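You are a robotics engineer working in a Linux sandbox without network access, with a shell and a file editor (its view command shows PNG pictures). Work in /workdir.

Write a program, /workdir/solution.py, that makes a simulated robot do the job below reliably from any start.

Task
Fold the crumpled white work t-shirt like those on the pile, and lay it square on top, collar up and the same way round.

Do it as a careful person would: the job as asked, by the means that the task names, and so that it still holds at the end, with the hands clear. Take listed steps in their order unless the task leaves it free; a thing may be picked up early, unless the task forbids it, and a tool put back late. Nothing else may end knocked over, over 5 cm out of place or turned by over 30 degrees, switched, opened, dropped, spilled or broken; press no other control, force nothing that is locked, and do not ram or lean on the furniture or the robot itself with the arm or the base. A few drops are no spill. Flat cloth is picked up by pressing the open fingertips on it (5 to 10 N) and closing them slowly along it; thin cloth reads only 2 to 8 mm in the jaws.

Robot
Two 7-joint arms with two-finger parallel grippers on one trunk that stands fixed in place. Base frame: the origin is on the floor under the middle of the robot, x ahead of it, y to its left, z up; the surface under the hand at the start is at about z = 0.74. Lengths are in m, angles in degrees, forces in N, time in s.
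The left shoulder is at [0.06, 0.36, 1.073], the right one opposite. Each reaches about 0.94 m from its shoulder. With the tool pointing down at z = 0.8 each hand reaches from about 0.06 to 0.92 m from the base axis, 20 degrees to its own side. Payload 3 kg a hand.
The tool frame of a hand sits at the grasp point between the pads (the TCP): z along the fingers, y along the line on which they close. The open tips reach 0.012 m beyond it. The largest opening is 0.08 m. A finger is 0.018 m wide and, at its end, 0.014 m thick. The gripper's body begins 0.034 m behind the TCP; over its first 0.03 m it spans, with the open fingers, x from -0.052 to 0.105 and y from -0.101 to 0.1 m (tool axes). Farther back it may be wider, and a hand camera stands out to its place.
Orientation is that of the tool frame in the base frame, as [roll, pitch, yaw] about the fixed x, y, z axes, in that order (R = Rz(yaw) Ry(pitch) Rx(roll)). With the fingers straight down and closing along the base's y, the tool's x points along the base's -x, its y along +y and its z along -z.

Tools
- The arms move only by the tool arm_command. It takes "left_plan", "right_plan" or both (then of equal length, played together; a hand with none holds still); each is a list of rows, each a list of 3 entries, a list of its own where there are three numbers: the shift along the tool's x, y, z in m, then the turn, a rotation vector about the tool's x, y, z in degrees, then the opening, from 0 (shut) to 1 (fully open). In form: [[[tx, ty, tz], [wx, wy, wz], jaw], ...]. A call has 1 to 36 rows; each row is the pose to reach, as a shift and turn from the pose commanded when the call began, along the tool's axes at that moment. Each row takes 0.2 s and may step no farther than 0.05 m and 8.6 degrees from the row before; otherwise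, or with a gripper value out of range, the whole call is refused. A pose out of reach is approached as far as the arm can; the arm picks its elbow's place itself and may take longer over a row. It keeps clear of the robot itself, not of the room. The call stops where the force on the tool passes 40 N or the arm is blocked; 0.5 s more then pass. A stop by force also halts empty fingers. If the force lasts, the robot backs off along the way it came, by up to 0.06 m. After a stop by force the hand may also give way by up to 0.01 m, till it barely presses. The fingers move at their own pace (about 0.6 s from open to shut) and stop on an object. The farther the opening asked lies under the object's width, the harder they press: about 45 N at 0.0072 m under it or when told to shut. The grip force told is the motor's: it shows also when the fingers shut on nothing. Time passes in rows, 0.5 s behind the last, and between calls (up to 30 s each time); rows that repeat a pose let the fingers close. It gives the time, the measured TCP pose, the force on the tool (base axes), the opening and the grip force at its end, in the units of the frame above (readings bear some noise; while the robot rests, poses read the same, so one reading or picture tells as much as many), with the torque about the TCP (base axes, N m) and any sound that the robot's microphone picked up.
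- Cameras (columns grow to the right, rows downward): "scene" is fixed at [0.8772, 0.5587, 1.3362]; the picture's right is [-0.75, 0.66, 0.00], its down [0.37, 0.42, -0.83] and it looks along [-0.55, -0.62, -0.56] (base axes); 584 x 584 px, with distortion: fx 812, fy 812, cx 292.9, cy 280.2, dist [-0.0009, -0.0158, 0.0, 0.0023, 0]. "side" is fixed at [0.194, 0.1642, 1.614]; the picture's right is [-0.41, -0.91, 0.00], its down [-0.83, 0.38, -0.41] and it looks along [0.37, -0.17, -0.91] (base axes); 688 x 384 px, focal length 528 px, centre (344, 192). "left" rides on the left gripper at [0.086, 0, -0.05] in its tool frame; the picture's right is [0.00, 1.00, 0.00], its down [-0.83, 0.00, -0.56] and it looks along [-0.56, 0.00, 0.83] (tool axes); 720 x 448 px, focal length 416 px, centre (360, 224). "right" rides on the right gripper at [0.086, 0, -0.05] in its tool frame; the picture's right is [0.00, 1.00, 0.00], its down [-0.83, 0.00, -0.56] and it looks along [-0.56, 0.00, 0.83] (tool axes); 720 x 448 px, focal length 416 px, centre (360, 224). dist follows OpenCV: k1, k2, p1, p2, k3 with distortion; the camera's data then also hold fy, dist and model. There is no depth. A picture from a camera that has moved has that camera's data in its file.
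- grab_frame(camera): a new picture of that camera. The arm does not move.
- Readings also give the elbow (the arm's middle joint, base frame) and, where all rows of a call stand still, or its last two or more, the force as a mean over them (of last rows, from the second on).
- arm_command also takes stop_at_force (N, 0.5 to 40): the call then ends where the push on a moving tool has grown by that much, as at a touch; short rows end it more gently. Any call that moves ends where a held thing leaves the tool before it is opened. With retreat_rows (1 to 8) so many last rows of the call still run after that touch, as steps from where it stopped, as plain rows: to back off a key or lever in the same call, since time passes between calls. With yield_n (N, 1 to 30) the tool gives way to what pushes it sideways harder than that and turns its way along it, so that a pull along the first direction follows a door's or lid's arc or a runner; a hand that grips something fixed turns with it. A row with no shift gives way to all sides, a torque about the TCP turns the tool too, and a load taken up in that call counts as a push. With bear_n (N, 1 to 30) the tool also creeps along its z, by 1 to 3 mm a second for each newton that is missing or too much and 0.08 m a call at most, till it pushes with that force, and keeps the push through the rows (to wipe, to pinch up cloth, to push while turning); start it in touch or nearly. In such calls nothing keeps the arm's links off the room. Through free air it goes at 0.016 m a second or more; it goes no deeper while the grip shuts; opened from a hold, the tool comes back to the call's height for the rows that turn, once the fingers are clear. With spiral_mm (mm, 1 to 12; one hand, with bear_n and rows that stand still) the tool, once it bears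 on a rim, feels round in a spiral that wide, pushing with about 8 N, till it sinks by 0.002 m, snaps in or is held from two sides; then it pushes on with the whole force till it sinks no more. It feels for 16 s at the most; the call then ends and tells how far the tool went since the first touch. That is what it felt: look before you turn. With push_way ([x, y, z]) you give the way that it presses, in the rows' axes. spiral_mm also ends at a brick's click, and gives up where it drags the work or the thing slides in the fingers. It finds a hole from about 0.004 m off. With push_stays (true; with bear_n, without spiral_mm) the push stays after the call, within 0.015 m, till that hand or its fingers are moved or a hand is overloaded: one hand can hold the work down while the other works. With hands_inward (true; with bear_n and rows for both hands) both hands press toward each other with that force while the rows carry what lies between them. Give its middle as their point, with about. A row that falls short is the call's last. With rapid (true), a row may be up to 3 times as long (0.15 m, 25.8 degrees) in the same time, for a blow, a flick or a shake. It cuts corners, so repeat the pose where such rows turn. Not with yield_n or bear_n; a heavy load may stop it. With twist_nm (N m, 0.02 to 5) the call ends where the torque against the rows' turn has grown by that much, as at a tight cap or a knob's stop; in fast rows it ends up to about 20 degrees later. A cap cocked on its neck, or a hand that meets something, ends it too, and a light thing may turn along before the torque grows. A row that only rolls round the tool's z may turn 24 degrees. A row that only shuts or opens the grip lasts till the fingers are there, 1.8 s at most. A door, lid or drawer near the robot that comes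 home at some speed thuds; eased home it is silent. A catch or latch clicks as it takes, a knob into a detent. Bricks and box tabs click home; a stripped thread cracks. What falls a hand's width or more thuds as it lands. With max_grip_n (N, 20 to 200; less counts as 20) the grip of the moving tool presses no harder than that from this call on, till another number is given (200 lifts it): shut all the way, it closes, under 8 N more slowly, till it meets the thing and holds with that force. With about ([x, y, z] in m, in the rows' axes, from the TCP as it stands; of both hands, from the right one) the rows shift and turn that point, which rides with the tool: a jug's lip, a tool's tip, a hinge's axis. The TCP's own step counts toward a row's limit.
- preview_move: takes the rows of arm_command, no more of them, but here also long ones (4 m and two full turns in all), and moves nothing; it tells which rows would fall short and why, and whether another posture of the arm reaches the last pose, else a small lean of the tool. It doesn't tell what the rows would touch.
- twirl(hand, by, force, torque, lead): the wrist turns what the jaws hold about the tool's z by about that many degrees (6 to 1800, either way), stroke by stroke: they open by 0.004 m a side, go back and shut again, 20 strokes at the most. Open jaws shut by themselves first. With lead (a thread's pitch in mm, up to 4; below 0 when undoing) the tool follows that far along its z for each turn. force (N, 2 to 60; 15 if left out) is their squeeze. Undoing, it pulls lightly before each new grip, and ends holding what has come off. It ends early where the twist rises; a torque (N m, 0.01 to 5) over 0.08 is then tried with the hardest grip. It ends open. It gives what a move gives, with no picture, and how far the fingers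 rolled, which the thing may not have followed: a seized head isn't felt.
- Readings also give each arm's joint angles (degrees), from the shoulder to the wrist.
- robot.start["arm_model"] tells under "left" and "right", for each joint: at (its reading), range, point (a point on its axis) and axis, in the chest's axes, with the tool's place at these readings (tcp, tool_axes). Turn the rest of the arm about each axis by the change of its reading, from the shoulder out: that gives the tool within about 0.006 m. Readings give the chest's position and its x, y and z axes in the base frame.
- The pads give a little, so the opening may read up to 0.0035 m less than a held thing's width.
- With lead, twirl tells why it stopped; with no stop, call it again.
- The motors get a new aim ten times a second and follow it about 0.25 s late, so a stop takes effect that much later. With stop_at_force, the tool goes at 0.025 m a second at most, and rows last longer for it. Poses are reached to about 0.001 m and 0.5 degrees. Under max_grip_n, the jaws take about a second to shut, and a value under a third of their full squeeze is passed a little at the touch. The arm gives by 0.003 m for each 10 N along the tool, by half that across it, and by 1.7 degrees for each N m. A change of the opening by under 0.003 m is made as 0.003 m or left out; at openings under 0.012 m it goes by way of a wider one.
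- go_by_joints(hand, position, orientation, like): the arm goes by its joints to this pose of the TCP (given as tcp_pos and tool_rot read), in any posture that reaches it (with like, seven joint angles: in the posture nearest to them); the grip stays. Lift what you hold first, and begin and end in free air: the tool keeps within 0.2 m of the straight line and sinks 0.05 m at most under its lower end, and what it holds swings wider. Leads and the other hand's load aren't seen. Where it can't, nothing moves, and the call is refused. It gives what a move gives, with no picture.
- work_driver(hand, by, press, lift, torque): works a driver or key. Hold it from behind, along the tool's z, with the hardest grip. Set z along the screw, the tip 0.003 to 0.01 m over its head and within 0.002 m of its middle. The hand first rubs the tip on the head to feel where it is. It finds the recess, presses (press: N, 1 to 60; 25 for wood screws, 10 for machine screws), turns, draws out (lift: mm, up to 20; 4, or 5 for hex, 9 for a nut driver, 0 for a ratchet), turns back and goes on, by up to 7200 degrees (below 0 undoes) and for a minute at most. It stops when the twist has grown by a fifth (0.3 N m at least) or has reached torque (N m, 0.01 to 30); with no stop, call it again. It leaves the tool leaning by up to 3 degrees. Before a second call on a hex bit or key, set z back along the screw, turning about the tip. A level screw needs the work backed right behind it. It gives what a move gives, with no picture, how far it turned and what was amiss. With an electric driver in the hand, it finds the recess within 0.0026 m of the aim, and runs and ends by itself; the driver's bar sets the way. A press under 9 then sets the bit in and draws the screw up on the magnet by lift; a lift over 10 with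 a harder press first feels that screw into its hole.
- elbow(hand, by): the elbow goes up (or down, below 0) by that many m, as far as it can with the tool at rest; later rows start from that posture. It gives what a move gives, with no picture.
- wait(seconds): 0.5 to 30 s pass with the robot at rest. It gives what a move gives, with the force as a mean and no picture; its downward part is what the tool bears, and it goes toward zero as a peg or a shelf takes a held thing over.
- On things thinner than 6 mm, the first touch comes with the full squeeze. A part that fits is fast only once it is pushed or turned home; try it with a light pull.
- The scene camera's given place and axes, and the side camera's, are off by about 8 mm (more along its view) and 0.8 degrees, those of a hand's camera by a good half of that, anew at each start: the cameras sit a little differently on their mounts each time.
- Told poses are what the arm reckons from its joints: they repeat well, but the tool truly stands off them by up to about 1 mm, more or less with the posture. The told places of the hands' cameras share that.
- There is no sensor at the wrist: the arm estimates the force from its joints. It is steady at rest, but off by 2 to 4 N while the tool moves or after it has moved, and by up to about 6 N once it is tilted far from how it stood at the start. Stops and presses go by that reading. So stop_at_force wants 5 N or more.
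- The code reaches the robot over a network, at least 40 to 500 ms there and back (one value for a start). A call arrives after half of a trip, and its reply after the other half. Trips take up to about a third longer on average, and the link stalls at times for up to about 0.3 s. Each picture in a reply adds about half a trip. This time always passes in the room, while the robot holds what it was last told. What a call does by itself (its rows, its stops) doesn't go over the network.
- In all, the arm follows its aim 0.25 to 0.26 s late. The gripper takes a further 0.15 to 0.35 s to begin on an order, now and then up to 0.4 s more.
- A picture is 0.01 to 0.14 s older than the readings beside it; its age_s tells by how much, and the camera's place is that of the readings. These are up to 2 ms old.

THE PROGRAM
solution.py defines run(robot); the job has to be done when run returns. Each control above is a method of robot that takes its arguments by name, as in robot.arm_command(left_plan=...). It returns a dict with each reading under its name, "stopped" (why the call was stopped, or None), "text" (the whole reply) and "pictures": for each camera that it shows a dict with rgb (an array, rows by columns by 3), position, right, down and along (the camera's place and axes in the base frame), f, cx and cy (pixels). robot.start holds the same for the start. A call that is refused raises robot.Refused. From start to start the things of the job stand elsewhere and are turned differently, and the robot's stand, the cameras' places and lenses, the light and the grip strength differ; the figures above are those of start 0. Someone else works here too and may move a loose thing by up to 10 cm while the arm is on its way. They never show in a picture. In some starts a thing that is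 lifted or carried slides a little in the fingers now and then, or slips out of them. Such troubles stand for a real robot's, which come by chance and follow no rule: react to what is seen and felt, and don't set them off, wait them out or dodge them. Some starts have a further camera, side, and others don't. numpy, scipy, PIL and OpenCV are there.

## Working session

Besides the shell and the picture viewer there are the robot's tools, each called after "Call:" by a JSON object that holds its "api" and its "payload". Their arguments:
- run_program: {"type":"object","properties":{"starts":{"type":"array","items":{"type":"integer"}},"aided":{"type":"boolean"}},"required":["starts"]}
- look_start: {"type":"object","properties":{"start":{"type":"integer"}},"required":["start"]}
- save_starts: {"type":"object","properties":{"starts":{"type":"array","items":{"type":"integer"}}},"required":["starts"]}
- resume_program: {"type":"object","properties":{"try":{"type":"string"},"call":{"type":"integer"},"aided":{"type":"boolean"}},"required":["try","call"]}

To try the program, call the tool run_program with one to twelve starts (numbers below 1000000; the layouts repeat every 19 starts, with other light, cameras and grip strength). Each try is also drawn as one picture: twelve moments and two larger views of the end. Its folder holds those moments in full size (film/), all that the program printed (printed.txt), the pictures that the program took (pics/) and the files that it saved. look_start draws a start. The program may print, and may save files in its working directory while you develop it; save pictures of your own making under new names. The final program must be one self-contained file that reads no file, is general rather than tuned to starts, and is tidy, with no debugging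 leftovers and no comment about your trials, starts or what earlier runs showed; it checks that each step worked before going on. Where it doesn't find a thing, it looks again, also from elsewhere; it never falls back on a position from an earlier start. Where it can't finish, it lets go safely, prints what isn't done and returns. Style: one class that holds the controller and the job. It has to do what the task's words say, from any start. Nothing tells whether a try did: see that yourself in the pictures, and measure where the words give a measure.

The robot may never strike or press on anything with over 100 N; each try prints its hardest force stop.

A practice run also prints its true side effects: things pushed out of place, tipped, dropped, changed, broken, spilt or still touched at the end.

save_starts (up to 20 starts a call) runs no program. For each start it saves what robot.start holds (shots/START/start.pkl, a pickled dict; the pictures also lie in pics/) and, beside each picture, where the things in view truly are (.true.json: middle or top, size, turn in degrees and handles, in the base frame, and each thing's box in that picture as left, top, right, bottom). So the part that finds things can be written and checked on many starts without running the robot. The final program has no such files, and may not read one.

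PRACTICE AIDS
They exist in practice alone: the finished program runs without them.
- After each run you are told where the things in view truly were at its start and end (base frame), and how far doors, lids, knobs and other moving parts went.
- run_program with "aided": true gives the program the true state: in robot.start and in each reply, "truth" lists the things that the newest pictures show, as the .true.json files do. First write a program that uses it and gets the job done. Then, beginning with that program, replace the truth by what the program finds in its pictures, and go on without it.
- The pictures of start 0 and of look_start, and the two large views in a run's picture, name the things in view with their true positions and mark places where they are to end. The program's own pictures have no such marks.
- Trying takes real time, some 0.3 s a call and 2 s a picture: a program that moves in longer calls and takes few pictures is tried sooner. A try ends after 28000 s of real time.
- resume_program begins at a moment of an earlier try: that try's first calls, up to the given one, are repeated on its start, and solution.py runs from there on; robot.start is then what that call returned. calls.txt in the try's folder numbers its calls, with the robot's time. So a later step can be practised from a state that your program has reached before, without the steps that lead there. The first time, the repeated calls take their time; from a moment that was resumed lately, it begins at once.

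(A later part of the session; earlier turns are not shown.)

```bash
cd /workdir; cat devpart.py; cat exp014.py; cat variants.py; cat mk.py; cat fin.py
```

```text
# ---- dev ----
import sys, time, traceback, pickle
def note(*a):
    with open("log.txt", "a") as f: print(*a, file=f)
CENTRES = np.array([[0.578, 0.126], [0.666, 0.024], [0.604, 0.107], [0.567, -0.074], [0.546, -0.019], [0.554, 0.088], [0.545, 0.146], [0.649, 0.069], [0.659, 0.081], [0.695, 0.155], [0.537, 0.046], [0.535, 0.09], [0.514, 0.0], [0.577, 0.044], [0.606, 0.049], [0.571, 0.104], [0.532, 0.087], [0.567, 0.066], [0.508, 0.079]])
PILES = np.array([[0.469, -0.394], [0.569, -0.494], [0.519, -0.444], [0.469, -0.594], [0.469, -0.544], [0.469, -0.444], [0.419, -0.394], [0.569, -0.444], [0.569, -0.444], [0.569, -0.394], [0.419, -0.494], [0.419, -0.444], [0.419, -0.544], [0.469, -0.494], [0.519, -0.494], [0.469, -0.444], [0.419, -0.444], [0.469, -0.494], [0.419, -0.444]])
MEANS = None
class Dev(ShirtFolder):
    def caller(self):
        f = sys._getframe(2); names = []
        while f and len(names) < 2:
            if f.f_code.co_name not in ("hurry", "move", "picture", "<listcomp>"): names.append(f.f_code.co_name)
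            f = f.f_back
        return "<".join(names)
    def move(self, *legs, **o):
        ok = super().move(*legs, **o); s = self.state
        note(f"[{s['time']:.1f}] {self.caller()} {'' if ok else 'FAIL'} {s['stopped'] or ''}",
             *[f"| {h[0]} {s[h+'_tcp_pos']} F={s[h+'_wrist_force']} w={s[h+'_grip_width']} g={s[h+'_grasp_force']} q={np.round(s[h+'_joint angles']).astype(int).tolist()}" for h in HANDS])
        if any(k in s["text"].lower() for k in ("slid", "slip", "sound", "thud", "left the")): note("   TEXT", [l for l in s["text"].split("\n") if not l.startswith(("left_", "right_", "chest", "time"))])
        return ok
    def picture(self, camera="right"):
        p = super().picture(camera); self.shots = getattr(self, "shots", [])
        self.shots.append((self.caller(), camera, np.round(self.state["time"], 1))); note("   pic", len(self.shots), self.shots[-1])
        return p
    def survey(self):
        shirt = super().survey()
        m = GRID[shirt.mask].mean(0)
        n = int(np.argmin(np.linalg.norm(CENTRES - (m - SHIFT), axis=1) + np.linalg.norm(PILES - self.pile.centre, axis=1)))
        V = VARIANTS.get(n, {}); self.__dict__.update(V)
        note("VARIANT", n, V); note("OFFSET", self.offset.round(5).tolist()); note("PILE", self.pile); note("SHIRT", m.round(3), shirt.heading)
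        return shirt
    def measure_strip(self, middle):
        s = super().measure_strip(middle); note("STRIP", s.centre.round(4).tolist(), round(s.heading, 1), round(s.width, 3), round(s.length, 3)); return s
    def do_job(self):
        super().do_job()
        self.hurry({"right": pose_at("right", self.pile.centre + [-0.02, 0.14], 0.5, 0, 1, (-24, -12))}); self.picture()
SHIFT = np.array([-0.03, 0.002])
def run(robot):
    try: Dev(robot).do_job()
    except Exception: note(traceback.format_exc()); print(traceback.format_exc()[-300:])

class Exp(Dev):
    REV = 0; HEAP = 0; AXIAL = 0; PEEL = 0.22; ROLL = 0; FAST = 0; IL = IR = 0.03; P = 0; TH = 0.18; TB = 0.1; PD = 0.02; PJ = 1.0; PI = 0.025; ORIGIN = None
    SPLAY = {"left": 24, "right": 8}
    def has_moved(self, mask, cameras): return False
    def lay_in_z(self):
        heading, top, width = self.LAY_HEADING, 0.55, 0.28
        away, along = unit(heading), unit(heading + 90)
        origin = np.array(self.ORIGIN or [0.55, max(-0.17, self.pile.centre[1] + 0.24)])
        def line(out, height, span, bulge=0, sag=0.015, lean=0, ax=0):
            shoulder, hem = bulge * self.LAY_SHOULDER, bulge * self.LAY_HEM
            return {"right": pose_at("right", origin + ax * along + (out + shoulder) * away, height + shoulder, heading + 90, lean=lean * away),
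                    "left": pose_at("left", origin + (ax + span) * along + (out + hem) * away, height + sag + hem, heading - 180, lean=lean * away)}
        self.move(self.raised(0.1), line(0.06, top, 0.56))
        self.move(line(0.06, top, 0.635), step=0.02, stop_at_force=8)
        span = np.linalg.norm((self.aim["left"] - self.aim["right"])[:2]) - 0.008
        self.move(*[line(out, top, span) for out in (0.06, 0.01, 0.11, 0.11, -0.02, -0.02, 0.01)], step=0.14, turn=20, rapid=True)
        if self.REV:
            r = self.REV; a = self.AXIAL
            self.move(line(0.05, 0.58, span), line(0.28 - a * 0.6, 0.58, span, ax=a), 3, step=0.035)
            self.picture()
            self.move(line(0.26 - a * 0.6, 0.55, span, ax=a), line(r, 0.29 + r, span, 0.5), step=0.025)
            self.picture()
        else:
            self.move(line(2 * width - top, top, span), 3)
        lean = self.LAY_LEAN
        mid = [line(0.11, 0.205, span, 0.4, 0.01, lean), line(0.15, 0.13, span, 0, 0.005, lean)] if self.HEAP else [line(0.16, self.LAY_LOW, span, 0, 0.005, lean)]
        self.move(line(width, width, span, 1), line(width, width - 0.005, span, 1), *mid, line(0.1, 0.05 + 0.02 * self.HEAP, span, 0, 0.005, lean), line(0, 0.028, span, 0, 0, lean), step=0.03)
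        self.let_go()
        return origin + span / 2 * along + width / 2 * away

    def abreast(self, centre, heading, height, span, jaw=KEEP, most=70, roll=0):
        out = unit(heading - 90); cos, sin = unit(roll)
        return {hand: pose_at(hand, centre + side * span / 2 * cos * out, height - side * span / 2 * sin, heading - 180 - 90 * side, jaw,
                              -(side * self.SPLAY[hand] + roll) * out, max(most, self.SPLAY[hand])) for hand, side in zip(HANDS, (1, -1))}

    def over_pile(self, span, hanging, most_lean):
        pile = self.pile
        ahead, left, up = np.r_[unit(pile.heading), 0], np.r_[unit(pile.heading + 90), 0], np.array([0, 0, 1.0])
        free = min(hanging, self.LEAF + 0.005)
        foot = (np.r_[pile.centre, 0.06 + 0.012 * max(0, 1 - hanging / 0.03) + hanging - free] + (self.SIDE * free / self.LEAF + (self.IR - self.IL) / 2) * left
                + (self.OVERHANG - pile.length / 2 + free * 1.02 - min(0.03, 0.6 * hanging)) * ahead)
        for k in range(int(self.ROLL * np.clip((hanging - 0.15) / 0.2, 0, 1)), 100):
            tilt = min(k, 30 * min(1, hanging / 0.12))
            cos, sin = unit(tilt)
            sideways = np.r_[unit(pile.heading + 90 + tilt), 0]
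            poses = {}
            for hand, side in zip(HANDS, (1, -1)):
                place = (foot + 0.004 * (k - tilt) * left + (free * sin + side * span / 2 * cos) * sideways + (free * cos - side * span / 2 * sin) * up)
                tip = 15 * max(0, 1 - hanging / 0.3) if hand == "right" else np.clip((0.325 - place[0]) * 280, 0, 20)
                lean = -(side * self.SPLAY[hand] + tilt) * sideways[:2] - [tip, 0]
                poses[hand] = pose_at(hand, place[:2], place[2], pile.heading + tilt - 90 * side, KEEP, lean, most_lean)
            if stretch("left", poses["left"]) < 0.708: break
        return poses

    def grip_across(self, strip):
        strip.centre = strip.centre + (self.IR - self.IL) / 2 * unit(strip.heading - 90)
        span = strip.width - self.IL - self.IR
        if not self.pinch(self.abreast(strip.centre, strip.heading, 0.024, span, 1.0, 25), strip.mask): raise Unfinished("no grip")
        return strip, span

    def clear(self):
        self.hurry({"left": pose_at("left", (0.45, -0.05), 0.3, -90), "right": pose_at("right", (0.45, self.pile.centre[1] - 0.05), 0.3, 60)})

    def lay_on_pile(self, strip, span):
        span += self.TAUT
        if self.P: return self.by_shoulders(strip, span)
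        top, v = 0.43, unit(strip.heading)
        rise = [self.abreast(strip.centre - self.PEEL * part * v, strip.heading, height, span, roll=self.ROLL * part)
                for part, height in ((0.15, 0.08), (0.55, 0.2), (1, 0.33), (1, 0.38 if self.FAST else top))]
        c = strip.centre - self.PEEL * v
        landing = [self.over_pile(span, hanging, min(60, 46 + 200 * hanging)) for hanging in np.linspace(0.35, 0, 8)]
        if self.FAST:
            self.move(*rise[:3], step=0.035)
            end = self.over_pile(span, self.LEAF + 0.025, 60)
            mid = [{h: rise[3][h] + (end[h] - rise[3][h]) * t + [0, 0, 0.03 * (1 - t), 0, 0, 0, 0] for h in HANDS} for t in (0, 0.2, 0.4, 0.6, 0.8, 1)]
            landing = [self.over_pile(span, hanging, min(60, 46 + 200 * hanging)) for hanging in (0.36, 0.31, 0.26, 0.21, 0.16, 0.12, 0.09, 0.06, 0.03, 0)]
            self.move(*mid, *landing, step=0.14, turn=25, rapid=True)
        else:
            turning = [self.abreast(c + (np.array([0.6, -0.15]) - c) * part, strip.heading + (self.pile.heading + 180 - strip.heading) * part, top, span, roll=self.ROLL)
                       for part in (0.25, 0.5, 0.75, 1)]
            self.move(*rise, *turning, 2, step=0.035)
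            self.picture("scene"); self.picture()
            self.move(self.over_pile(span, self.LEAF + 0.025, 60), 4, *landing, step=0.03)
        self.let_go(away={"left": (0.02, 0.04), "right": (0.02, 0)})
        self.clear()

    def by_shoulders(self, strip, span):
        c, hd, v, h, back = strip.centre, strip.heading, unit(strip.heading), self.TH, self.TB
        end = -back + (0.29 - h) + 0.32
        self.move(self.abreast(c - back * v, hd, h, span), self.abreast(c + (end - 0.12) * v, hd, h * 0.9, span), self.abreast(c + (end - 0.03) * v, hd, 0.1, span, most=35),
                  self.abreast(c + end * v, hd, 0.04, span, most=26), step=0.025)
        self.let_go()
        self.move(self.raised(0.1))
        mask = self.find_shirt([self.look_at(c + (end - 0.2) * v)])
        k = measure_folded(mask); note("PACKET", k)
        hd = (k.heading + 180) % 360
        if abs(hd - strip.heading) > 90: hd = (hd + 180) % 360
        along, across = in_axes(GRID[mask], hd, k.centre)
        span = k.width - 2 * self.PI
        edge = [along[abs(across - s * span / 2) < 0.004].min() for s in (1, -1)]; note("EDGE", edge, along.min(), along.max())
        c = k.centre + (np.mean(edge) + self.PD) * unit(hd); hang = along.max() - np.mean(edge) - self.PD
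        self.SPLAY = {"left": 14, "right": 10}
        if not self.pinch(self.abreast(c, hd, 0.03, span, self.PJ, 25), mask): raise Unfinished("no grip")
        span += 0.003; top = 0.43; pile = self.pile
        turning = [self.abreast(c + (np.array([0.5, -0.15]) - c) * part, hd + (pile.heading + 180 - hd) * part, top, span) for part in (0.25, 0.5, 0.75, 1)]
        self.move(self.abreast(c, hd, 0.08, span), self.abreast(c + 0.1 * unit(hd), hd, 0.28, span), self.abreast(c + 0.1 * unit(hd), hd, top, span), *turning, 2, step=0.035)
        self.picture("scene"); self.picture()
        a = unit(pile.heading); near = pile.centre - (pile.length / 2 - 0.005) * a
        def over(d, h, most=70): return self.abreast(near + d * a, pile.heading + 180, h, span, most=most)
        self.move(over(0.03, top), over(0.02, hang + 0.06), 3, over(0.04, hang + 0.03), over(hang - 0.06, 0.13, 50), over(hang, 0.075, 45), step=0.03)
        self.move({h: jaw_at(0.6) for h in HANDS}, 1)
        self.move({h: self.aim[h] + [0.012, 0, 0.0, 0, 0, 0, 0] for h in HANDS}, self.raised(0.09))
        self.clear()

    def survey(self):
        shirt = ShirtFolder.survey(self)
        key = tuple(np.round(self.robot.start["pictures"]["scene"]["position"], 3))
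        V = VARIANTS[KEYS[key]]; self.__dict__.update(V)
        note("VARIANT", KEYS[key], V); note("OFFSET", self.offset.round(5).tolist()); note("PILE", self.pile); note("SHIRT", GRID[shirt.mask].mean(0).round(3), shirt.heading)
        return shirt
Dev = Exp
PP = dict(P=1, LAY_HEADING=22, ORIGIN=(0.57, -0.22), IL=0.02, IR=0.02, SPLAY={"left": 12, "right": 12})
VARIANTS = {62: dict(), 81: dict(REV=0.135, PEEL=0), 100: dict(REV=0.135), 119: dict(REV=0.135, IL=0.045, ROLL=10), 138: dict(REV=0.135, IR=0.045),
            157: dict(REV=0.11, IL=0.04, IR=0.04), 176: dict(REV=0.135, HEAP=1), 195: dict(REV=0.15, AXIAL=0.12), 214: dict(REV=0.135, FAST=1),
            68: dict(PP, LEAF=0.355), 87: dict(PP, LEAF=0.35, TH=0.21, TB=0.08, PD=0.012, PJ=0.8), 106: dict(PP, LEAF=0.36, TH=0.15, TB=0.13, PD=0.028)}
import sys,pickle,numpy as np
exec(open('variants.py').read())
K={tuple(float(x) for x in np.round(pickle.load(open(f'shots/{s}/start.pkl','rb'))['pictures']['scene']['position'],3)):s for s in VARIANTS}
assert len(K)==len(VARIANTS)
open('solution.py','w').write(''.join(open(f).read() for f in ['main.py','devpart.py']+sys.argv[1:]+['variants.py'])+f'KEYS = {K}\n')
print(list(VARIANTS))
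import sys,glob,re,numpy as np,cv2,tools
from cal import pic,remount,to_pixels
PILES=np.array(eval([l for l in open('exp012.py') if l.startswith('PILES')][0].split('=')[1]))
def info(run):
    L=open(run+'/log.txt').read(); m=np.array(eval(re.search(r'OFFSET (.*)',L)[1])); V=re.search(r'VARIANT \d+ (.*)',L)[1]
    tags=re.findall(r"pic \d+ \('([^']*)', '(\w+)'",L)
    ids=sorted(int(p.split('/')[-1][:3]) for p in glob.glob(run+'/pics/*.png') if '/000_' not in p)
    return m,V,[(t,c,i) for (t,c),i in zip(tags,ids)],L
def get(run,tag,k=-1,cam='right'):
    m,V,S,L=info(run); s=[i for t,c,i in S if tag in t and c==cam]
    return remount(pic(run,s[k]),m*(cam=='right')) if s and -len(s)<=k<len(s) else None
def warp(p,P,z):
    U,V=to_pixels(p,np.dstack([P,np.full(P.shape[:2],z)])); im=cv2.remap(np.ascontiguousarray(p['rgb'][...,::-1]),U.astype(np.float32),V.astype(np.float32),cv2.INTER_CUBIC)
    return np.clip(im*(215/np.percentile(im,90)),0,255).astype(np.uint8)
def short(V): return re.sub(r"['{} ]|LAY_|left|right","",V).replace(':','=')
def label(im,run,V):
    t=run.split('start')[1]+' '+short(V)
    for k in range(0,len(t),44): cv2.putText(im,t[k:k+44],(3,12+k//44*12),0,0.38,(0,0,255),1)
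if __name__=='__main__':
  mode,rn=sys.argv[1:3]; ims=[]
  runs=[f'runs/{rn}_start{s}' for s in sys.argv[3:]] or sorted(glob.glob(f'runs/{rn}_*'),key=lambda r:int(r.split('start')[1]))
  for run in runs:
    m,V,S,L=info(run); n=int(run.split('start')[1])%19
    if mode=='f':
        p=get(run,'look_at<do_job') or get(run,'look_at<check'); res=0.00115
        if p is None: continue
        a,b=np.meshgrid(np.arange(0.235,-0.225,-res),np.arange(0.19,-0.19,-res),indexing='ij'); im=warp(p,PILES[n]+np.dstack([a,b]),0.79)
        cv2.rectangle(im,(int((0.19-0.14)/res),int((0.235-0.18)/res)),(int((0.19+0.14)/res),int((0.235+0.183)/res)),(0,255,255),1); label(im,run,V); ims.append(im)
    if mode=='s':
      for k,s in enumerate(re.findall(r'STRIP (\[.*?\]) (\S+)',L)[:int(__import__('os').environ.get('N',1))]):
        p=get(run,'look_at<measure_strip',k); c=np.array(eval(s[0])); h=np.radians(float(s[1])); res=0.0016; u=np.array([np.cos(h),np.sin(h)]); v=np.array([u[1],-u[0]])
        a,b=np.meshgrid(np.arange(-0.42,0.36,res),np.arange(0.19,-0.19,-res),indexing='ij'); im=warp(p,c+a[...,None]*u+b[...,None]*v,0.748)
        for d in(-0.13,0.13): cv2.line(im,(int((0.19+d)/res),0),(int((0.19+d)/res),999),(0,255,255),1)
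        label(im,run,V); ims.append(im)
  cv2.imwrite('v/o.jpg',tools.tile(ims,4 if mode=='f' else 6),[1,88])
```

```bash
cd /workdir; python fin.py f 015; cp v/o.jpg v/f015.jpg; python fin.py s 015; cp v/o.jpg v/s015.jpg; ls runs | head -100; cat exp012.py | head -120
```

```text
002_start0
003_start3
003_start8
003_start9
004_start0
004_start1
004_start2
004_start3
004_start4
004_start5
004_start6
004_start9
005_start0
005_start1
005_start2
005_start3
005_start4
005_start5
005_start6
005_start9
006_start3
007_start0
007_start1
007_start10
007_start11
007_start12
007_start2
007_start3
007_start4
007_start5
007_start6
007_start7
007_start8
008_start0
008_start1
008_start10
008_start11
008_start12
008_start2
008_start3
008_start4
008_start5
008_start6
008_start7
008_start9
009_start0
009_start1
009_start10
009_start11
009_start12
009_start2
009_start3
009_start4
009_start5
009_start6
009_start7
009_start9
010_start0
010_start1
010_start10
010_start11
010_start2
010_start3
010_start4
010_start5
010_start6
010_start7
010_start8
010_start9
011_start0
011_start10
011_start11
011_start12
011_start15
011_start16
011_start17
011_start18
011_start2
011_start5
011_start6
011_start9
012_start19
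012_start20
012_start21
012_start22
012_start23
012_start25
012_start26
012_start27
012_start28
012_start31
012_start32
012_start33
013_start38
013_start39
013_start40
013_start41
013_start42
013_start44
013_start45

REF = np.array([[0.347, 0.364], [0.322, -0.059], [0.681, -0.191], [0.73, 0.374]])
def frame(b):
    t = [t for t in b.robot.start["truth"] if "work" in t["name"]][0]
    c = np.array(t["own_corners"])[:, :2]
    A = REF - REF.mean(0); B = c - c.mean(0)
    a = np.arctan2((A[:, 0] * B[:, 1] - A[:, 1] * B[:, 0]).sum(), (A * B).sum())
    R = np.array([[np.cos(a), -np.sin(a)], [np.sin(a), np.cos(a)]])
    return lambda x, y: R @ (np.array([x, y]) - REF.mean(0)) + c.mean(0), np.degrees(a)

def up(b, dz, hands=HANDS):
    return {k: b.shifted(k, [0, 0, dz]) for k in hands}

def look(b, yl=0.33, yr=-0.05, x=0.46):
    b.go({"left": at("left", x, yl, 0.66, 0, 1, lean=(-18, 0)), "right": at("right", x, yr, 0.66, 0, 1, lean=(-18, 0))}, step=0.12, turn=24, rapid=True, tag="survey")
    p = b.snap("left", "right")
    bl, table = blobs(p.values())
    return bl[0]


def strip_place(V, pile):
    if V["M"]:
        beta = V["M"] - 90
        c = np.array([min(0.64, pile[0] + 0.17), pile[1] + 0.5])
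        return beta, c - 0.14 * unit(beta) - 0.335 * unit(beta + 90)
    beta = V["beta"]
    return beta, np.array([0.55, -0.17])

def z_lay(b, V, pile):
    T, a = frame(b)
    S, H = T(0.712, V["sy"]), T(0.334, V["hy"])
    beta, B = strip_place(V, pile)
    if V["M"]:
        sh, hem = "left", "right"; yaw = {sh: beta - 270, hem: beta}; y0 = {hem: a + 90, sh: a - 180}
    else:
        sh, hem = "right", "left"; yaw = {sh: beta + 90, hem: beta - 180}; y0 = {hem: a - 90, sh: a + 180}
    r = S - SHOULDER[sh][:2]; far = np.linalg.norm(r); r /= far
    if far > 0.85:
        az = 180 + np.degrees(np.arctan2(r[1], r[0])); G = S - (far - 0.845) * r
        if not b.pinch({sh: at(sh, *G, 0.02, az, 0.55, 30)}): return None
        b.go(up(b, 0.015, [sh]), {sh: at(sh, *(G - (far - 0.81) * r), 0.03, az)}, step=0.02, tag="nearer")
        b.release([sh]); S = S - (far - 0.81) * r
        b.snap("right")
    p = at(sh, *S, 0.02, y0[sh], V["sjaw"], 35)
    if np.linalg.norm(p[4:6]) > 20: p[3] = np.sign(y0[sh]) * 180 + np.degrees(np.arctan2(p[5], p[4]))
    if not b.pinch({hem: at(hem, *H, 0.018, y0[hem], 0.55, 29), sh: p}): return None
    u, v = unit(beta), unit(beta + 90)
    def both(d, h, s, e=0, dh=0.015, lean=0):
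        return {hem: at(hem, *(B + s * v + (d + e * V["dh"]) * u), h + dh + e * V["dh"], yaw[hem], lean=lean * u),
                sh: at(sh, *(B + (d + e * V["ds"]) * u), h + e * V["ds"], yaw[sh], lean=lean * u)}
    top = 0.55
    b.go(up(b, 0.1), both(0.06, top, 0.56), tag="lift")
    b.go(both(0.06, top, 0.635), step=0.02, tag="spread", stop_at_force=8)
    span = np.linalg.norm((b.aim["left"] - b.aim["right"])[:2]) - 0.008
    note("span", span)
    b.go(*[both(d, top, span) for d in (0.06, 0.01, 0.11, 0.11, -0.02, -0.02, 0.01)], step=0.14, turn=20, rapid=True, tag="shake")
    W = 0.28
    b.go(both(2 * W - top, top, span), {"n": 3}, tag="back")
    L = V["lean"]
    b.go(both(W, W, span, 1), both(W, W - 0.005, span, 1), both(0.16, V["low"], span, 0, 0.005, L), both(0.1, 0.05, span, 0, 0.005, L), both(0, 0.028, span, 0, 0, L), step=0.03, tag="lay")
    b.release()
    return beta

def pair(c, phi, h, span, jaw=np.nan, most=70, splay=0, tip=0):
    """hands across the heading phi"""
    u = unit(phi - 90); t = tip * unit(phi)
    return {"left": at("left", *(c + u * span / 2), h, phi - 270, jaw, most, t - splay * u), "right": at("right", *(c - u * span / 2), h, phi - 90, jaw, most, t + splay * u)}

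def elbows(b, hands=HANDS):
    for h in hands:
        try:
            b.state = b.robot.elbow(hand=h, by=0.2); b.log("elbow")
        except b.robot.Refused as e:
            note("elbow refused", e)

def rect(P, near):
    ang = cv2.minAreaRect(P.astype(np.float32))[2]
    return (ang - near + 45) % 90 - 45 + near

def find_cross(b, V, beta):
    P = look(b, 0.3, -0.08)
    th = rect(P, beta)
    u, v = unit(th), unit(th + 90)
    A, B = P @ u, P @ v
    b0 = B.min()
    note("strip", round(th, 1), "len %.3f" % (B.max() - b0), " ".join("%.2f:%.3f+%.3f" % (d, A[abs(B - b0 - d) < 0.004].min() - A.min(), np.ptp(A[abs(B - b0 - d) < 0.004])) for d in np.arange(0.06, 0.65, 0.08)))
    s = A[abs(B - b0 - V["cross"]) < 0.01]
    return u * (s.min() + s.max()) / 2 + v * (b0 + V["cross"]), th + 90, np.ptp(s) - 2 * V["inset"]


def deep_pinch(b, poses, V):
    high = {k: p + [0, 0, 0.085, 0, 0, 0, 0] for k, p in poses.items()}
    if not b.go(high, step=0.12, turn=24, rapid=True, tag="over"): return False
    for k in range(V["strokes"]):
        if k: b.go({h: jaw_to(0.3) for h in poses}, {h: np.r_[p[:2], p[2] + 0.015, p[3:6], 0.3] for h, p in poses.items()}, {h: jaw_to(p[6]) for h, p in poses.items()}, tag="reopen")
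        b.go(poses, step=0.03, tag="down")
        legs = [{**{h: jaw_to(p[6]) for h, p in poses.items()}, "n": 5}]
        legs += [{h: jaw_to(j * p[6]) for h, p in poses.items()} for j in np.linspace(1, 0, V["shut"] + 1)[1:]] + [{"n": 1}]
        b.go(*legs, bear_n=V["force"], tag="pinch")
    return True

def hang(V, pile, span, s, most):
    """hands for a length s still hanging over the pile"""
    px, py = pile[:2]; sp = V["splay"]
    tip = V["tip"] * (1 - min(1, s / 0.3))
    for k in range(200):
        g = min(k, V["tilt"] * min(1, s / 0.12)); dy = 0.004 * (k - g)
        bb = np.r_[unit(90 + g), 0]; z = np.array([0, 0, 1.0]); sg, cg = np.sin(np.radians(g)), np.cos(np.radians(g))
        P = np.array([px - 0.186 + 0.012 + min(s, 0.37) * 1.02 - 0.03 * min(1, s / 0.05), py + dy, 0.06 + 0.012 * (1 - min(1, s / 0.03)) + max(0, s - 0.37)])
        out = {}
        for h, e in (("left", 1), ("right", -1)):
            q = P + (min(s, 0.37) * sg + e * span / 2 * cg) * bb + (min(s, 0.37) * cg - e * span / 2 * sg) * z
            out[h] = at(h, *q, 180 + g - (270 if e > 0 else 90), np.nan, most, np.array([-tip * (e < 0), 0]) - (e * sp + g) * bb[:2])
        if stretch("left", out["left"]) < 0.708: break
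    note("   hang", round(s, 2), "tilt", round(g), "dy", round(dy, 3))
    return out

def carry(b, V, pile, c, phi, span):
    top = 0.45; sp = V["splay"]; span += 0.003
    b.go(pair(c, phi, 0.08, span, splay=sp), pair(c, phi, top, span, splay=sp), step=0.035, tag="raise")
```

View /workdir/start0/pics/000_scene.png

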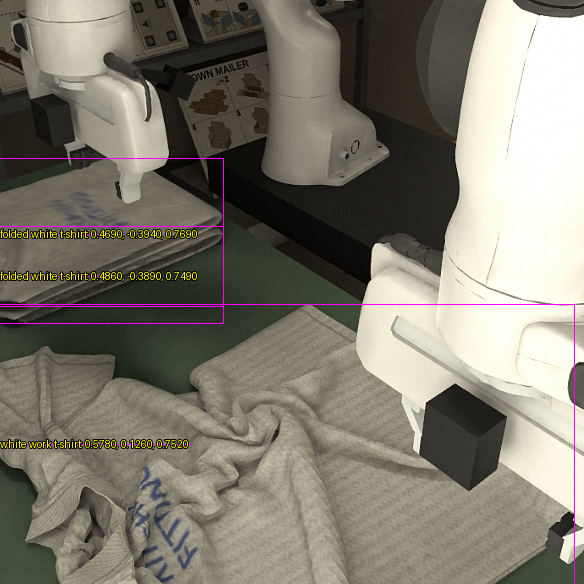

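View /workdir/v/f015.jpg

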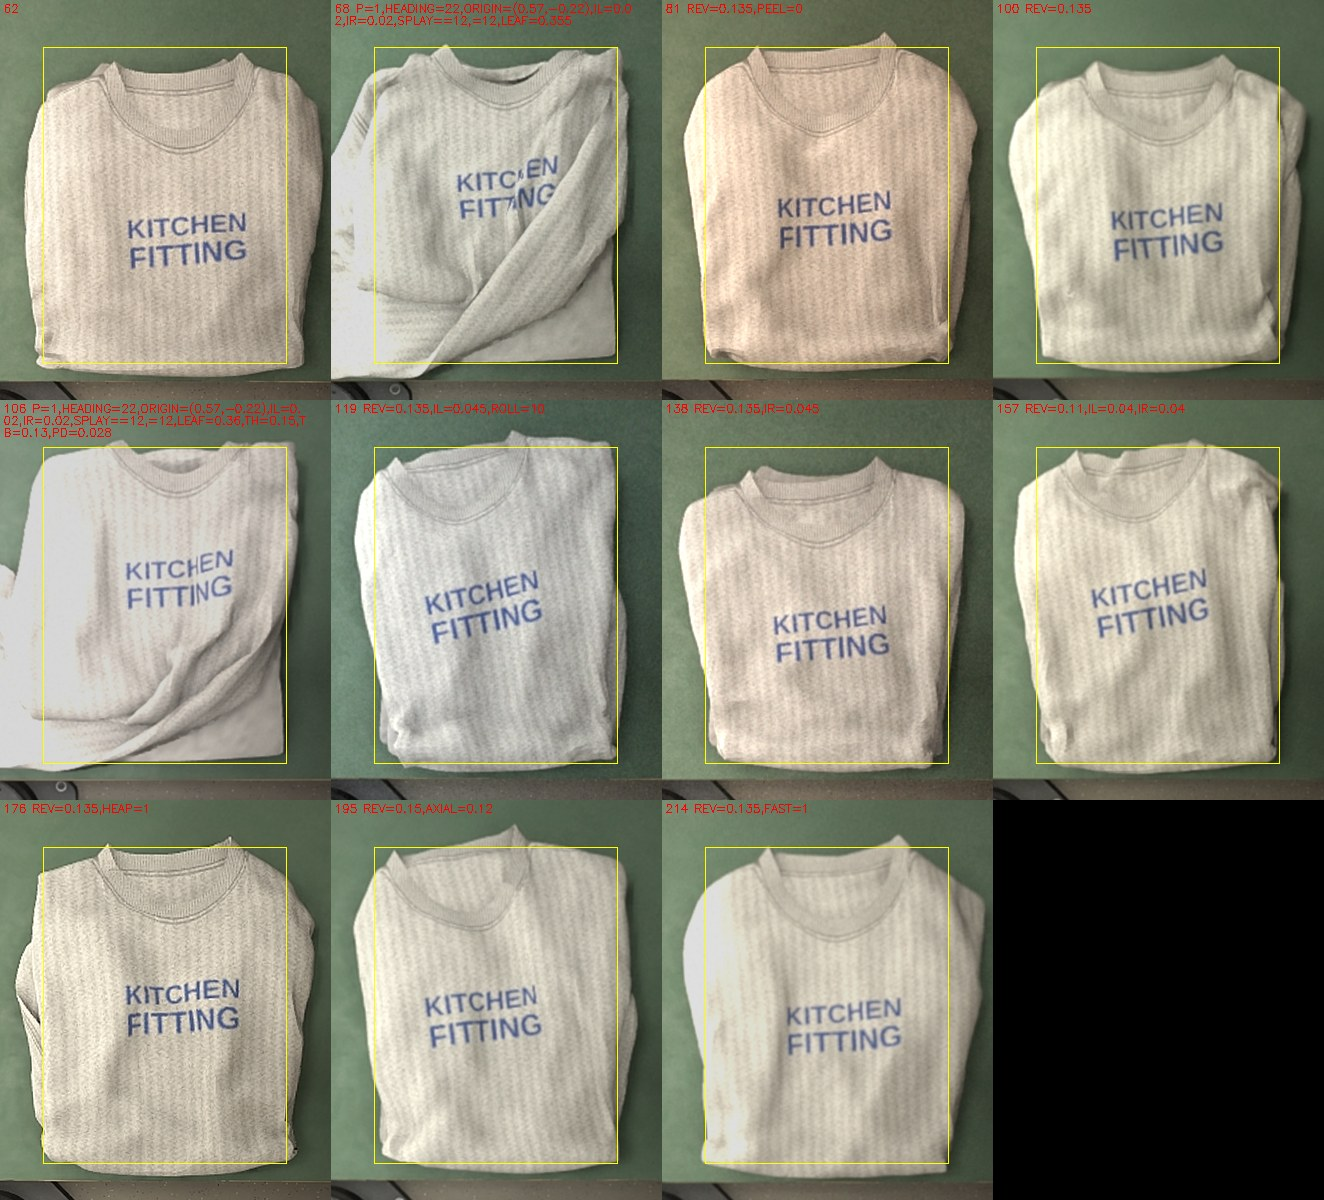

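View /workdir/v/s015.jpg

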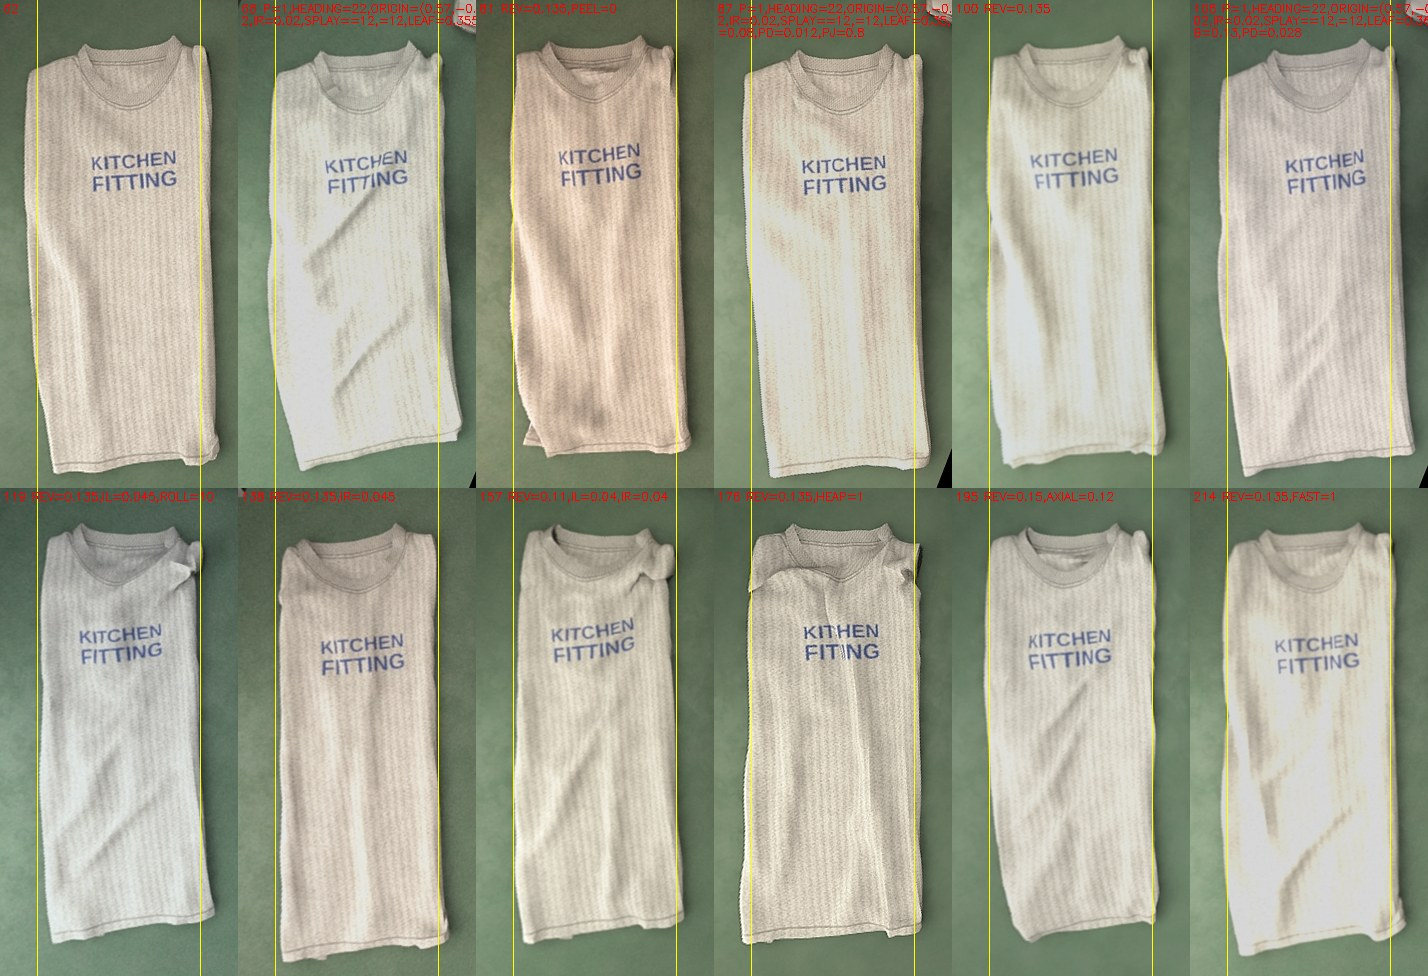

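```bash
cd /workdir; ls runs/015_start62 runs/015_start62/*/; cat runs/015_start62/printed.txt; cat runs/015_start62/log.txt | cut -c1-260; cat shots/62/pics/*scene.true.json | head -80
```

```text
runs/015_start62:
calls.txt
film
film.png
log.txt
pics
printed.txt
solution.py

runs/015_start62/film/:
00_0s.png
01_8s.png
02_13s.png
03_22s.png
04_31s.png
05_42s.png
06_59s.png
07_66s.png
08_66s.png
09_75s.png
10_81s.png
11_83s.png

runs/015_start62/pics/:
000_left.json
000_left.png
000_right.json
000_right.png
000_scene.json
000_scene.png
000_side.json
000_side.png
002_right.json
002_right.png
004_right.json
004_right.png
007_right.json
007_right.png
022_right.json
022_right.png
030_scene.json
030_scene.png
031_right.json
031_right.png
038_right.json
038_right.png
040_right.json
040_right.png
[1.5] look_at<survey   | l [0.4999, 0.6206, 1.1902] F=[-0.8, -0.9, 0.7] w=0.08 g=0.1 q=[-6, -10, -23, 111, -4, 78, -88] | r [0.4301, -0.45, 1.3391] F=[-2.5, 1.4, 0.7] w=0.08 g=0.1 q=[0, -12, -10, 90, -6, 123, -11]
   pic 1 ('look_at<survey', 'right', np.float64(1.5))
[4.2] look_at<survey   | l [0.5005, 0.6201, 1.1897] F=[-0.4, -0.2, -0.9] w=0.08 g=0.0 q=[-6, -10, -23, 111, -4, 78, -87] | r [0.4177, -0.012, 1.3409] F=[-0.5, 0.5, -0.3] w=0.08 g=0.0 q=[18, 2, 20, 75, 13, 113, 43]
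   pic 2 ('look_at<survey', 'right', np.float64(4.2))
[8.0] look_at<survey   | l [0.4997, 0.6194, 1.1898] F=[0.5, -0.4, -1.1] w=0.08 g=0.0 q=[-6, -10, -23, 112, -4, 78, -87] | r [0.586, 0.0499, 1.1603] F=[0.4, -0.2, -2.4] w=0.08 g=0.1 q=[17, 11, 25, 97, -16, 59, -133]
   pic 3 ('look_at<survey', 'right', np.float64(8.0))
VARIANT 62 {}
OFFSET [-0.0026, -0.00043, 0.00452, 0.00261, -0.00088, 0.01136]
PILE namespace(centre=array([ 0.46362041, -0.44593309]), heading=np.float64(0.47209986793408776), length=np.float64(0.36369101787632113), width=np.float64(0.28169609308728527))
SHIRT [0.523 0.085] 9
[11.4] pinch<grip_side   | l [0.3234, -0.0159, 0.8882] F=[0.0, 0.3, 2.0] w=0.0439 g=0.0 q=[27, 4, 28, 145, -4, 31, -23] | r [0.7035, -0.0099, 0.8889] F=[0.4, 0.6, -1.9] w=0.0445 g=0.0 q=[13, 46, 21, 79, -18, 58, -151]
[13.1] pinch<grip_side   | l [0.3245, -0.0148, 0.758] F=[-1.1, -0.6, 2.0] w=0.0439 g=0.1 q=[36, 27, 14, 142, -27, 14, -6] | r [0.7025, -0.0064, 0.762] F=[-0.5, -0.9, 2.1] w=0.0445 g=0.2 q=[16, 59, 17, 76, -20, 48, -150]
[22.2] pinch<grip_side   | l [0.3253, -0.0153, 0.7567] F=[1.7, 0.0, 7.0] w=0.0038 g=7.7 q=[37, 27, 13, 141, -27, 14, -6] | r [0.7028, -0.0054, 0.7584] F=[0.9, -0.4, 7.2] w=0.0049 g=21.0 q=[16, 60, 17, 76, -20, 47, -150]
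[26.7] lay_in_z<do_job   | l [0.4924, 0.3903, 1.3027] F=[-0.4, -2.0, -1.7] w=0.0036 g=7.3 q=[20, -21, -18, 106, -6, 95, -166] | r [0.6079, -0.1585, 1.2854] F=[-0.5, -0.2, -1.9] w=0.0046 g=21.4 q=[8, 7, 14, 78, -2, 95, -81]
[31.0] lay_in_z<do_job   | l [0.4767, 0.4623, 1.304] F=[1.8, -8.1, -1.3] w=0.0034 g=21.7 q=[17, -23, -23, 106, -9, 96, -173] | r [0.6073, -0.1549, 1.2897] F=[-2.1, 5.6, -0.8] w=0.0046 g=21.6 q=[8, 7, 14, 77, -2, 96, -81]
[33.7] lay_in_z<do_job   | l [0.429, 0.4417, 1.3062] F=[1.0, -5.0, -0.5] w=0.0032 g=20.8 q=[16, -32, -20, 112, -10, 98, -170] | r [0.5598, -0.169, 1.2904] F=[-2.7, 3.3, -1.4] w=0.0046 g=21.2 q=[7, -3, 14, 89, 1, 93, -82]
[35.2] lay_in_z<do_job   | l [0.4312, 0.4418, 1.3041] F=[1.2, -3.2, -2.1] w=0.0032 g=21.2 q=[16, -32, -20, 113, -10, 97, -170] | r [0.5601, -0.1683, 1.29] F=[-2.2, 2.9, -1.9] w=0.0046 g=20.9 q=[7, -3, 14, 89, 1, 93, -82]
[41.7] lay_in_z<do_job   | l [0.4218, 0.4386, 0.7689] F=[1.2, -4.2, -0.9] w=0.0032 g=20.7 q=[-16, 20, 4, 164, 6, -16, -185] | r [0.5511, -0.1701, 0.7685] F=[2.1, 3.4, -0.1] w=0.0046 g=20.1 q=[20, 30, -1, 136, -19, 2, -64]
[43.6] let_go<lay_in_z   | l [0.4209, 0.4397, 0.8577] F=[2.2, -1.6, -1.2] w=0.0323 g=0.0 q=[-15, -3, 4, 169, 4, 2, -184] | r [0.5511, -0.1712, 0.8577] F=[-0.4, -0.1, -1.2] w=0.0315 g=0.1 q=[12, 15, 7, 140, -14, 13, -69]
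[45.8] look_at<measure_strip   | l [0.4999, 0.6203, 1.1907] F=[0.4, -1.0, -0.4] w=0.08 g=0.1 q=[-40, -9, 8, 112, 1, 78, -91] | r [0.4091, -0.0031, 1.3402] F=[-2.2, 0.7, -3.1] w=0.0798 g=0.0 q=[14, -7, 23, 87, 16, 100, 40]
   pic 4 ('look_at<measure_strip', 'right', np.float64(45.8))
STRIP [0.6072, 0.1668] 101.5 0.296 0.705
[48.4] pinch<grip_across   | l [0.7227, 0.1888, 0.8932] F=[-0.4, 0.9, -2.5] w=0.08 g=0.0 q=[-6, 55, 30, 64, -14, 88, -148] | r [0.4918, 0.143, 0.8934] F=[0.5, 0.8, -3.6] w=0.0798 g=0.1 q=[30, 32, 22, 106, -25, 41, 55]
[49.9] pinch<grip_across   | l [0.7227, 0.1919, 0.766] F=[-1.6, -1.2, 1.3] w=0.08 g=0.3 q=[-5, 67, 27, 62, -16, 78, -150] | r [0.492, 0.1439, 0.7647] F=[-0.5, 0.4, -1.5] w=0.0798 g=0.0 q=[35, 46, 15, 102, -31, 30, 60]
[58.8] pinch<grip_across   | l [0.7186, 0.1905, 0.7575] F=[0.5, -0.2, 6.3] w=0.0084 g=10.2 q=[-5, 66, 28, 64, -16, 76, -150] | r [0.4944, 0.1458, 0.7574] F=[0.1, -1.6, 8.8] w=0.0076 g=10.9 q=[36, 47, 14, 101, -32, 29, 60]
[66.1] lay_on_pile<do_job   | l [0.5975, -0.0306, 1.1656] F=[0.4, -2.2, -3.0] w=0.007 g=7.2 q=[0, 13, 35, 96, 14, 61, -62] | r [0.6, -0.2709, 1.1644] F=[-1.7, 1.1, -1.5] w=0.007 g=10.1 q=[7, -3, 0, 109, 8, 74, -86]
   pic 5 ('lay_on_pile<do_job', 'scene', np.float64(66.1))
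   pic 6 ('lay_on_pile<do_job', 'right', np.float64(66.1))
[74.6] lay_on_pile<do_job   | l [0.311, -0.3268, 0.8118] F=[-0.7, -0.4, -0.7] w=0.007 g=7.0 q=[48, 49, 22, 98, -8, 15, -22] | r [0.3139, -0.567, 0.8125] F=[-1.7, 0.5, 0.1] w=0.0068 g=9.6 q=[-17, 6, -20, 158, -1, 34, -127]
[76.7] let_go<lay_on_pile   | l [0.3318, -0.2872, 0.9014] F=[-1.7, -2.3, -2.3] w=0.0319 g=0.1 q=[39, 35, 29, 108, -4, 21, -26] | r [0.3331, -0.567, 0.902] F=[0.6, -0.9, -2.8] w=0.0319 g=0.1 q=[-16, -9, -20, 154, -7, 51, -121]
[78.0] clear<lay_on_pile   | l [0.4496, -0.0505, 1.0402] F=[-1.2, -0.3, -0.3] w=0.0319 g=0.0 q=[19, 5, 28, 118, -2, 57, -42] | r [0.4517, -0.496, 1.0398] F=[0.2, 0.1, 0.0] w=0.0319 g=0.1 q=[-13, -21, -6, 146, -3, 55, -77]
[80.6] look_at<do_job   | l [0.5017, 0.6192, 1.1915] F=[-0.6, -1.0, -0.8] w=0.08 g=0.0 q=[-11, -10, -18, 111, -3, 78, -88] | r [0.4126, -0.4454, 1.3401] F=[0.8, 0.1, 0.2] w=0.08 g=0.0 q=[-22, -15, 9, 92, -3, 124, -15]
   pic 7 ('look_at<do_job', 'right', np.float64(80.6))
[82.8] do_job<run   | l [0.5019, 0.6191, 1.191] F=[0.3, -0.6, -1.5] w=0.08 g=0.0 q=[-11, -10, -18, 111, -3, 78, -88] | r [0.4432, -0.3077, 1.2402] F=[-0.1, 0.2, 1.5] w=0.08 g=0.0 q=[-14, -14, 22, 106, -4, 113, 6]
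   pic 8 ('do_job<run', 'right', np.float64(82.8))
{"time_s": 0.0, "things": [{"name": "white work t-shirt", "centre": [0.555, 0.088, 0.752], "corners": [[0.28, 0.275, 0.742], [0.34, -0.145, 0.742], [0.717, -0.211, 0.742], [0.667, 0.359, 0.749]], "top_z": 0.794, "own_corners": [[0.28, 0.275, 0.742], [0.34, -0.145, 0.742], [0.718, -0.202, 0.757], [0.653, 0.361, 0.741]], "lies_open": 0.55, "neck": [0.707, 0.097, 0.745], "box": [67, 254, 601, 588]}, {"name": "folded white t-shirt", "centre": [0.469, -0.444, 0.769], "size": [0.286, 0.372, 0.02], "yaw": -89.0, "tilt": 0, "foot_top_z": [0.76, 0.779], "box": [-14, 90, 247, 310]}, {"name": "folded white t-shirt", "centre": [0.486, -0.439, 0.749], "size": [0.286, 0.372, 0.02], "yaw": -91.0, "tilt": 0, "foot_top_z": [0.736, 0.762], "box": [-14, 173, 250, 325]}]}
```

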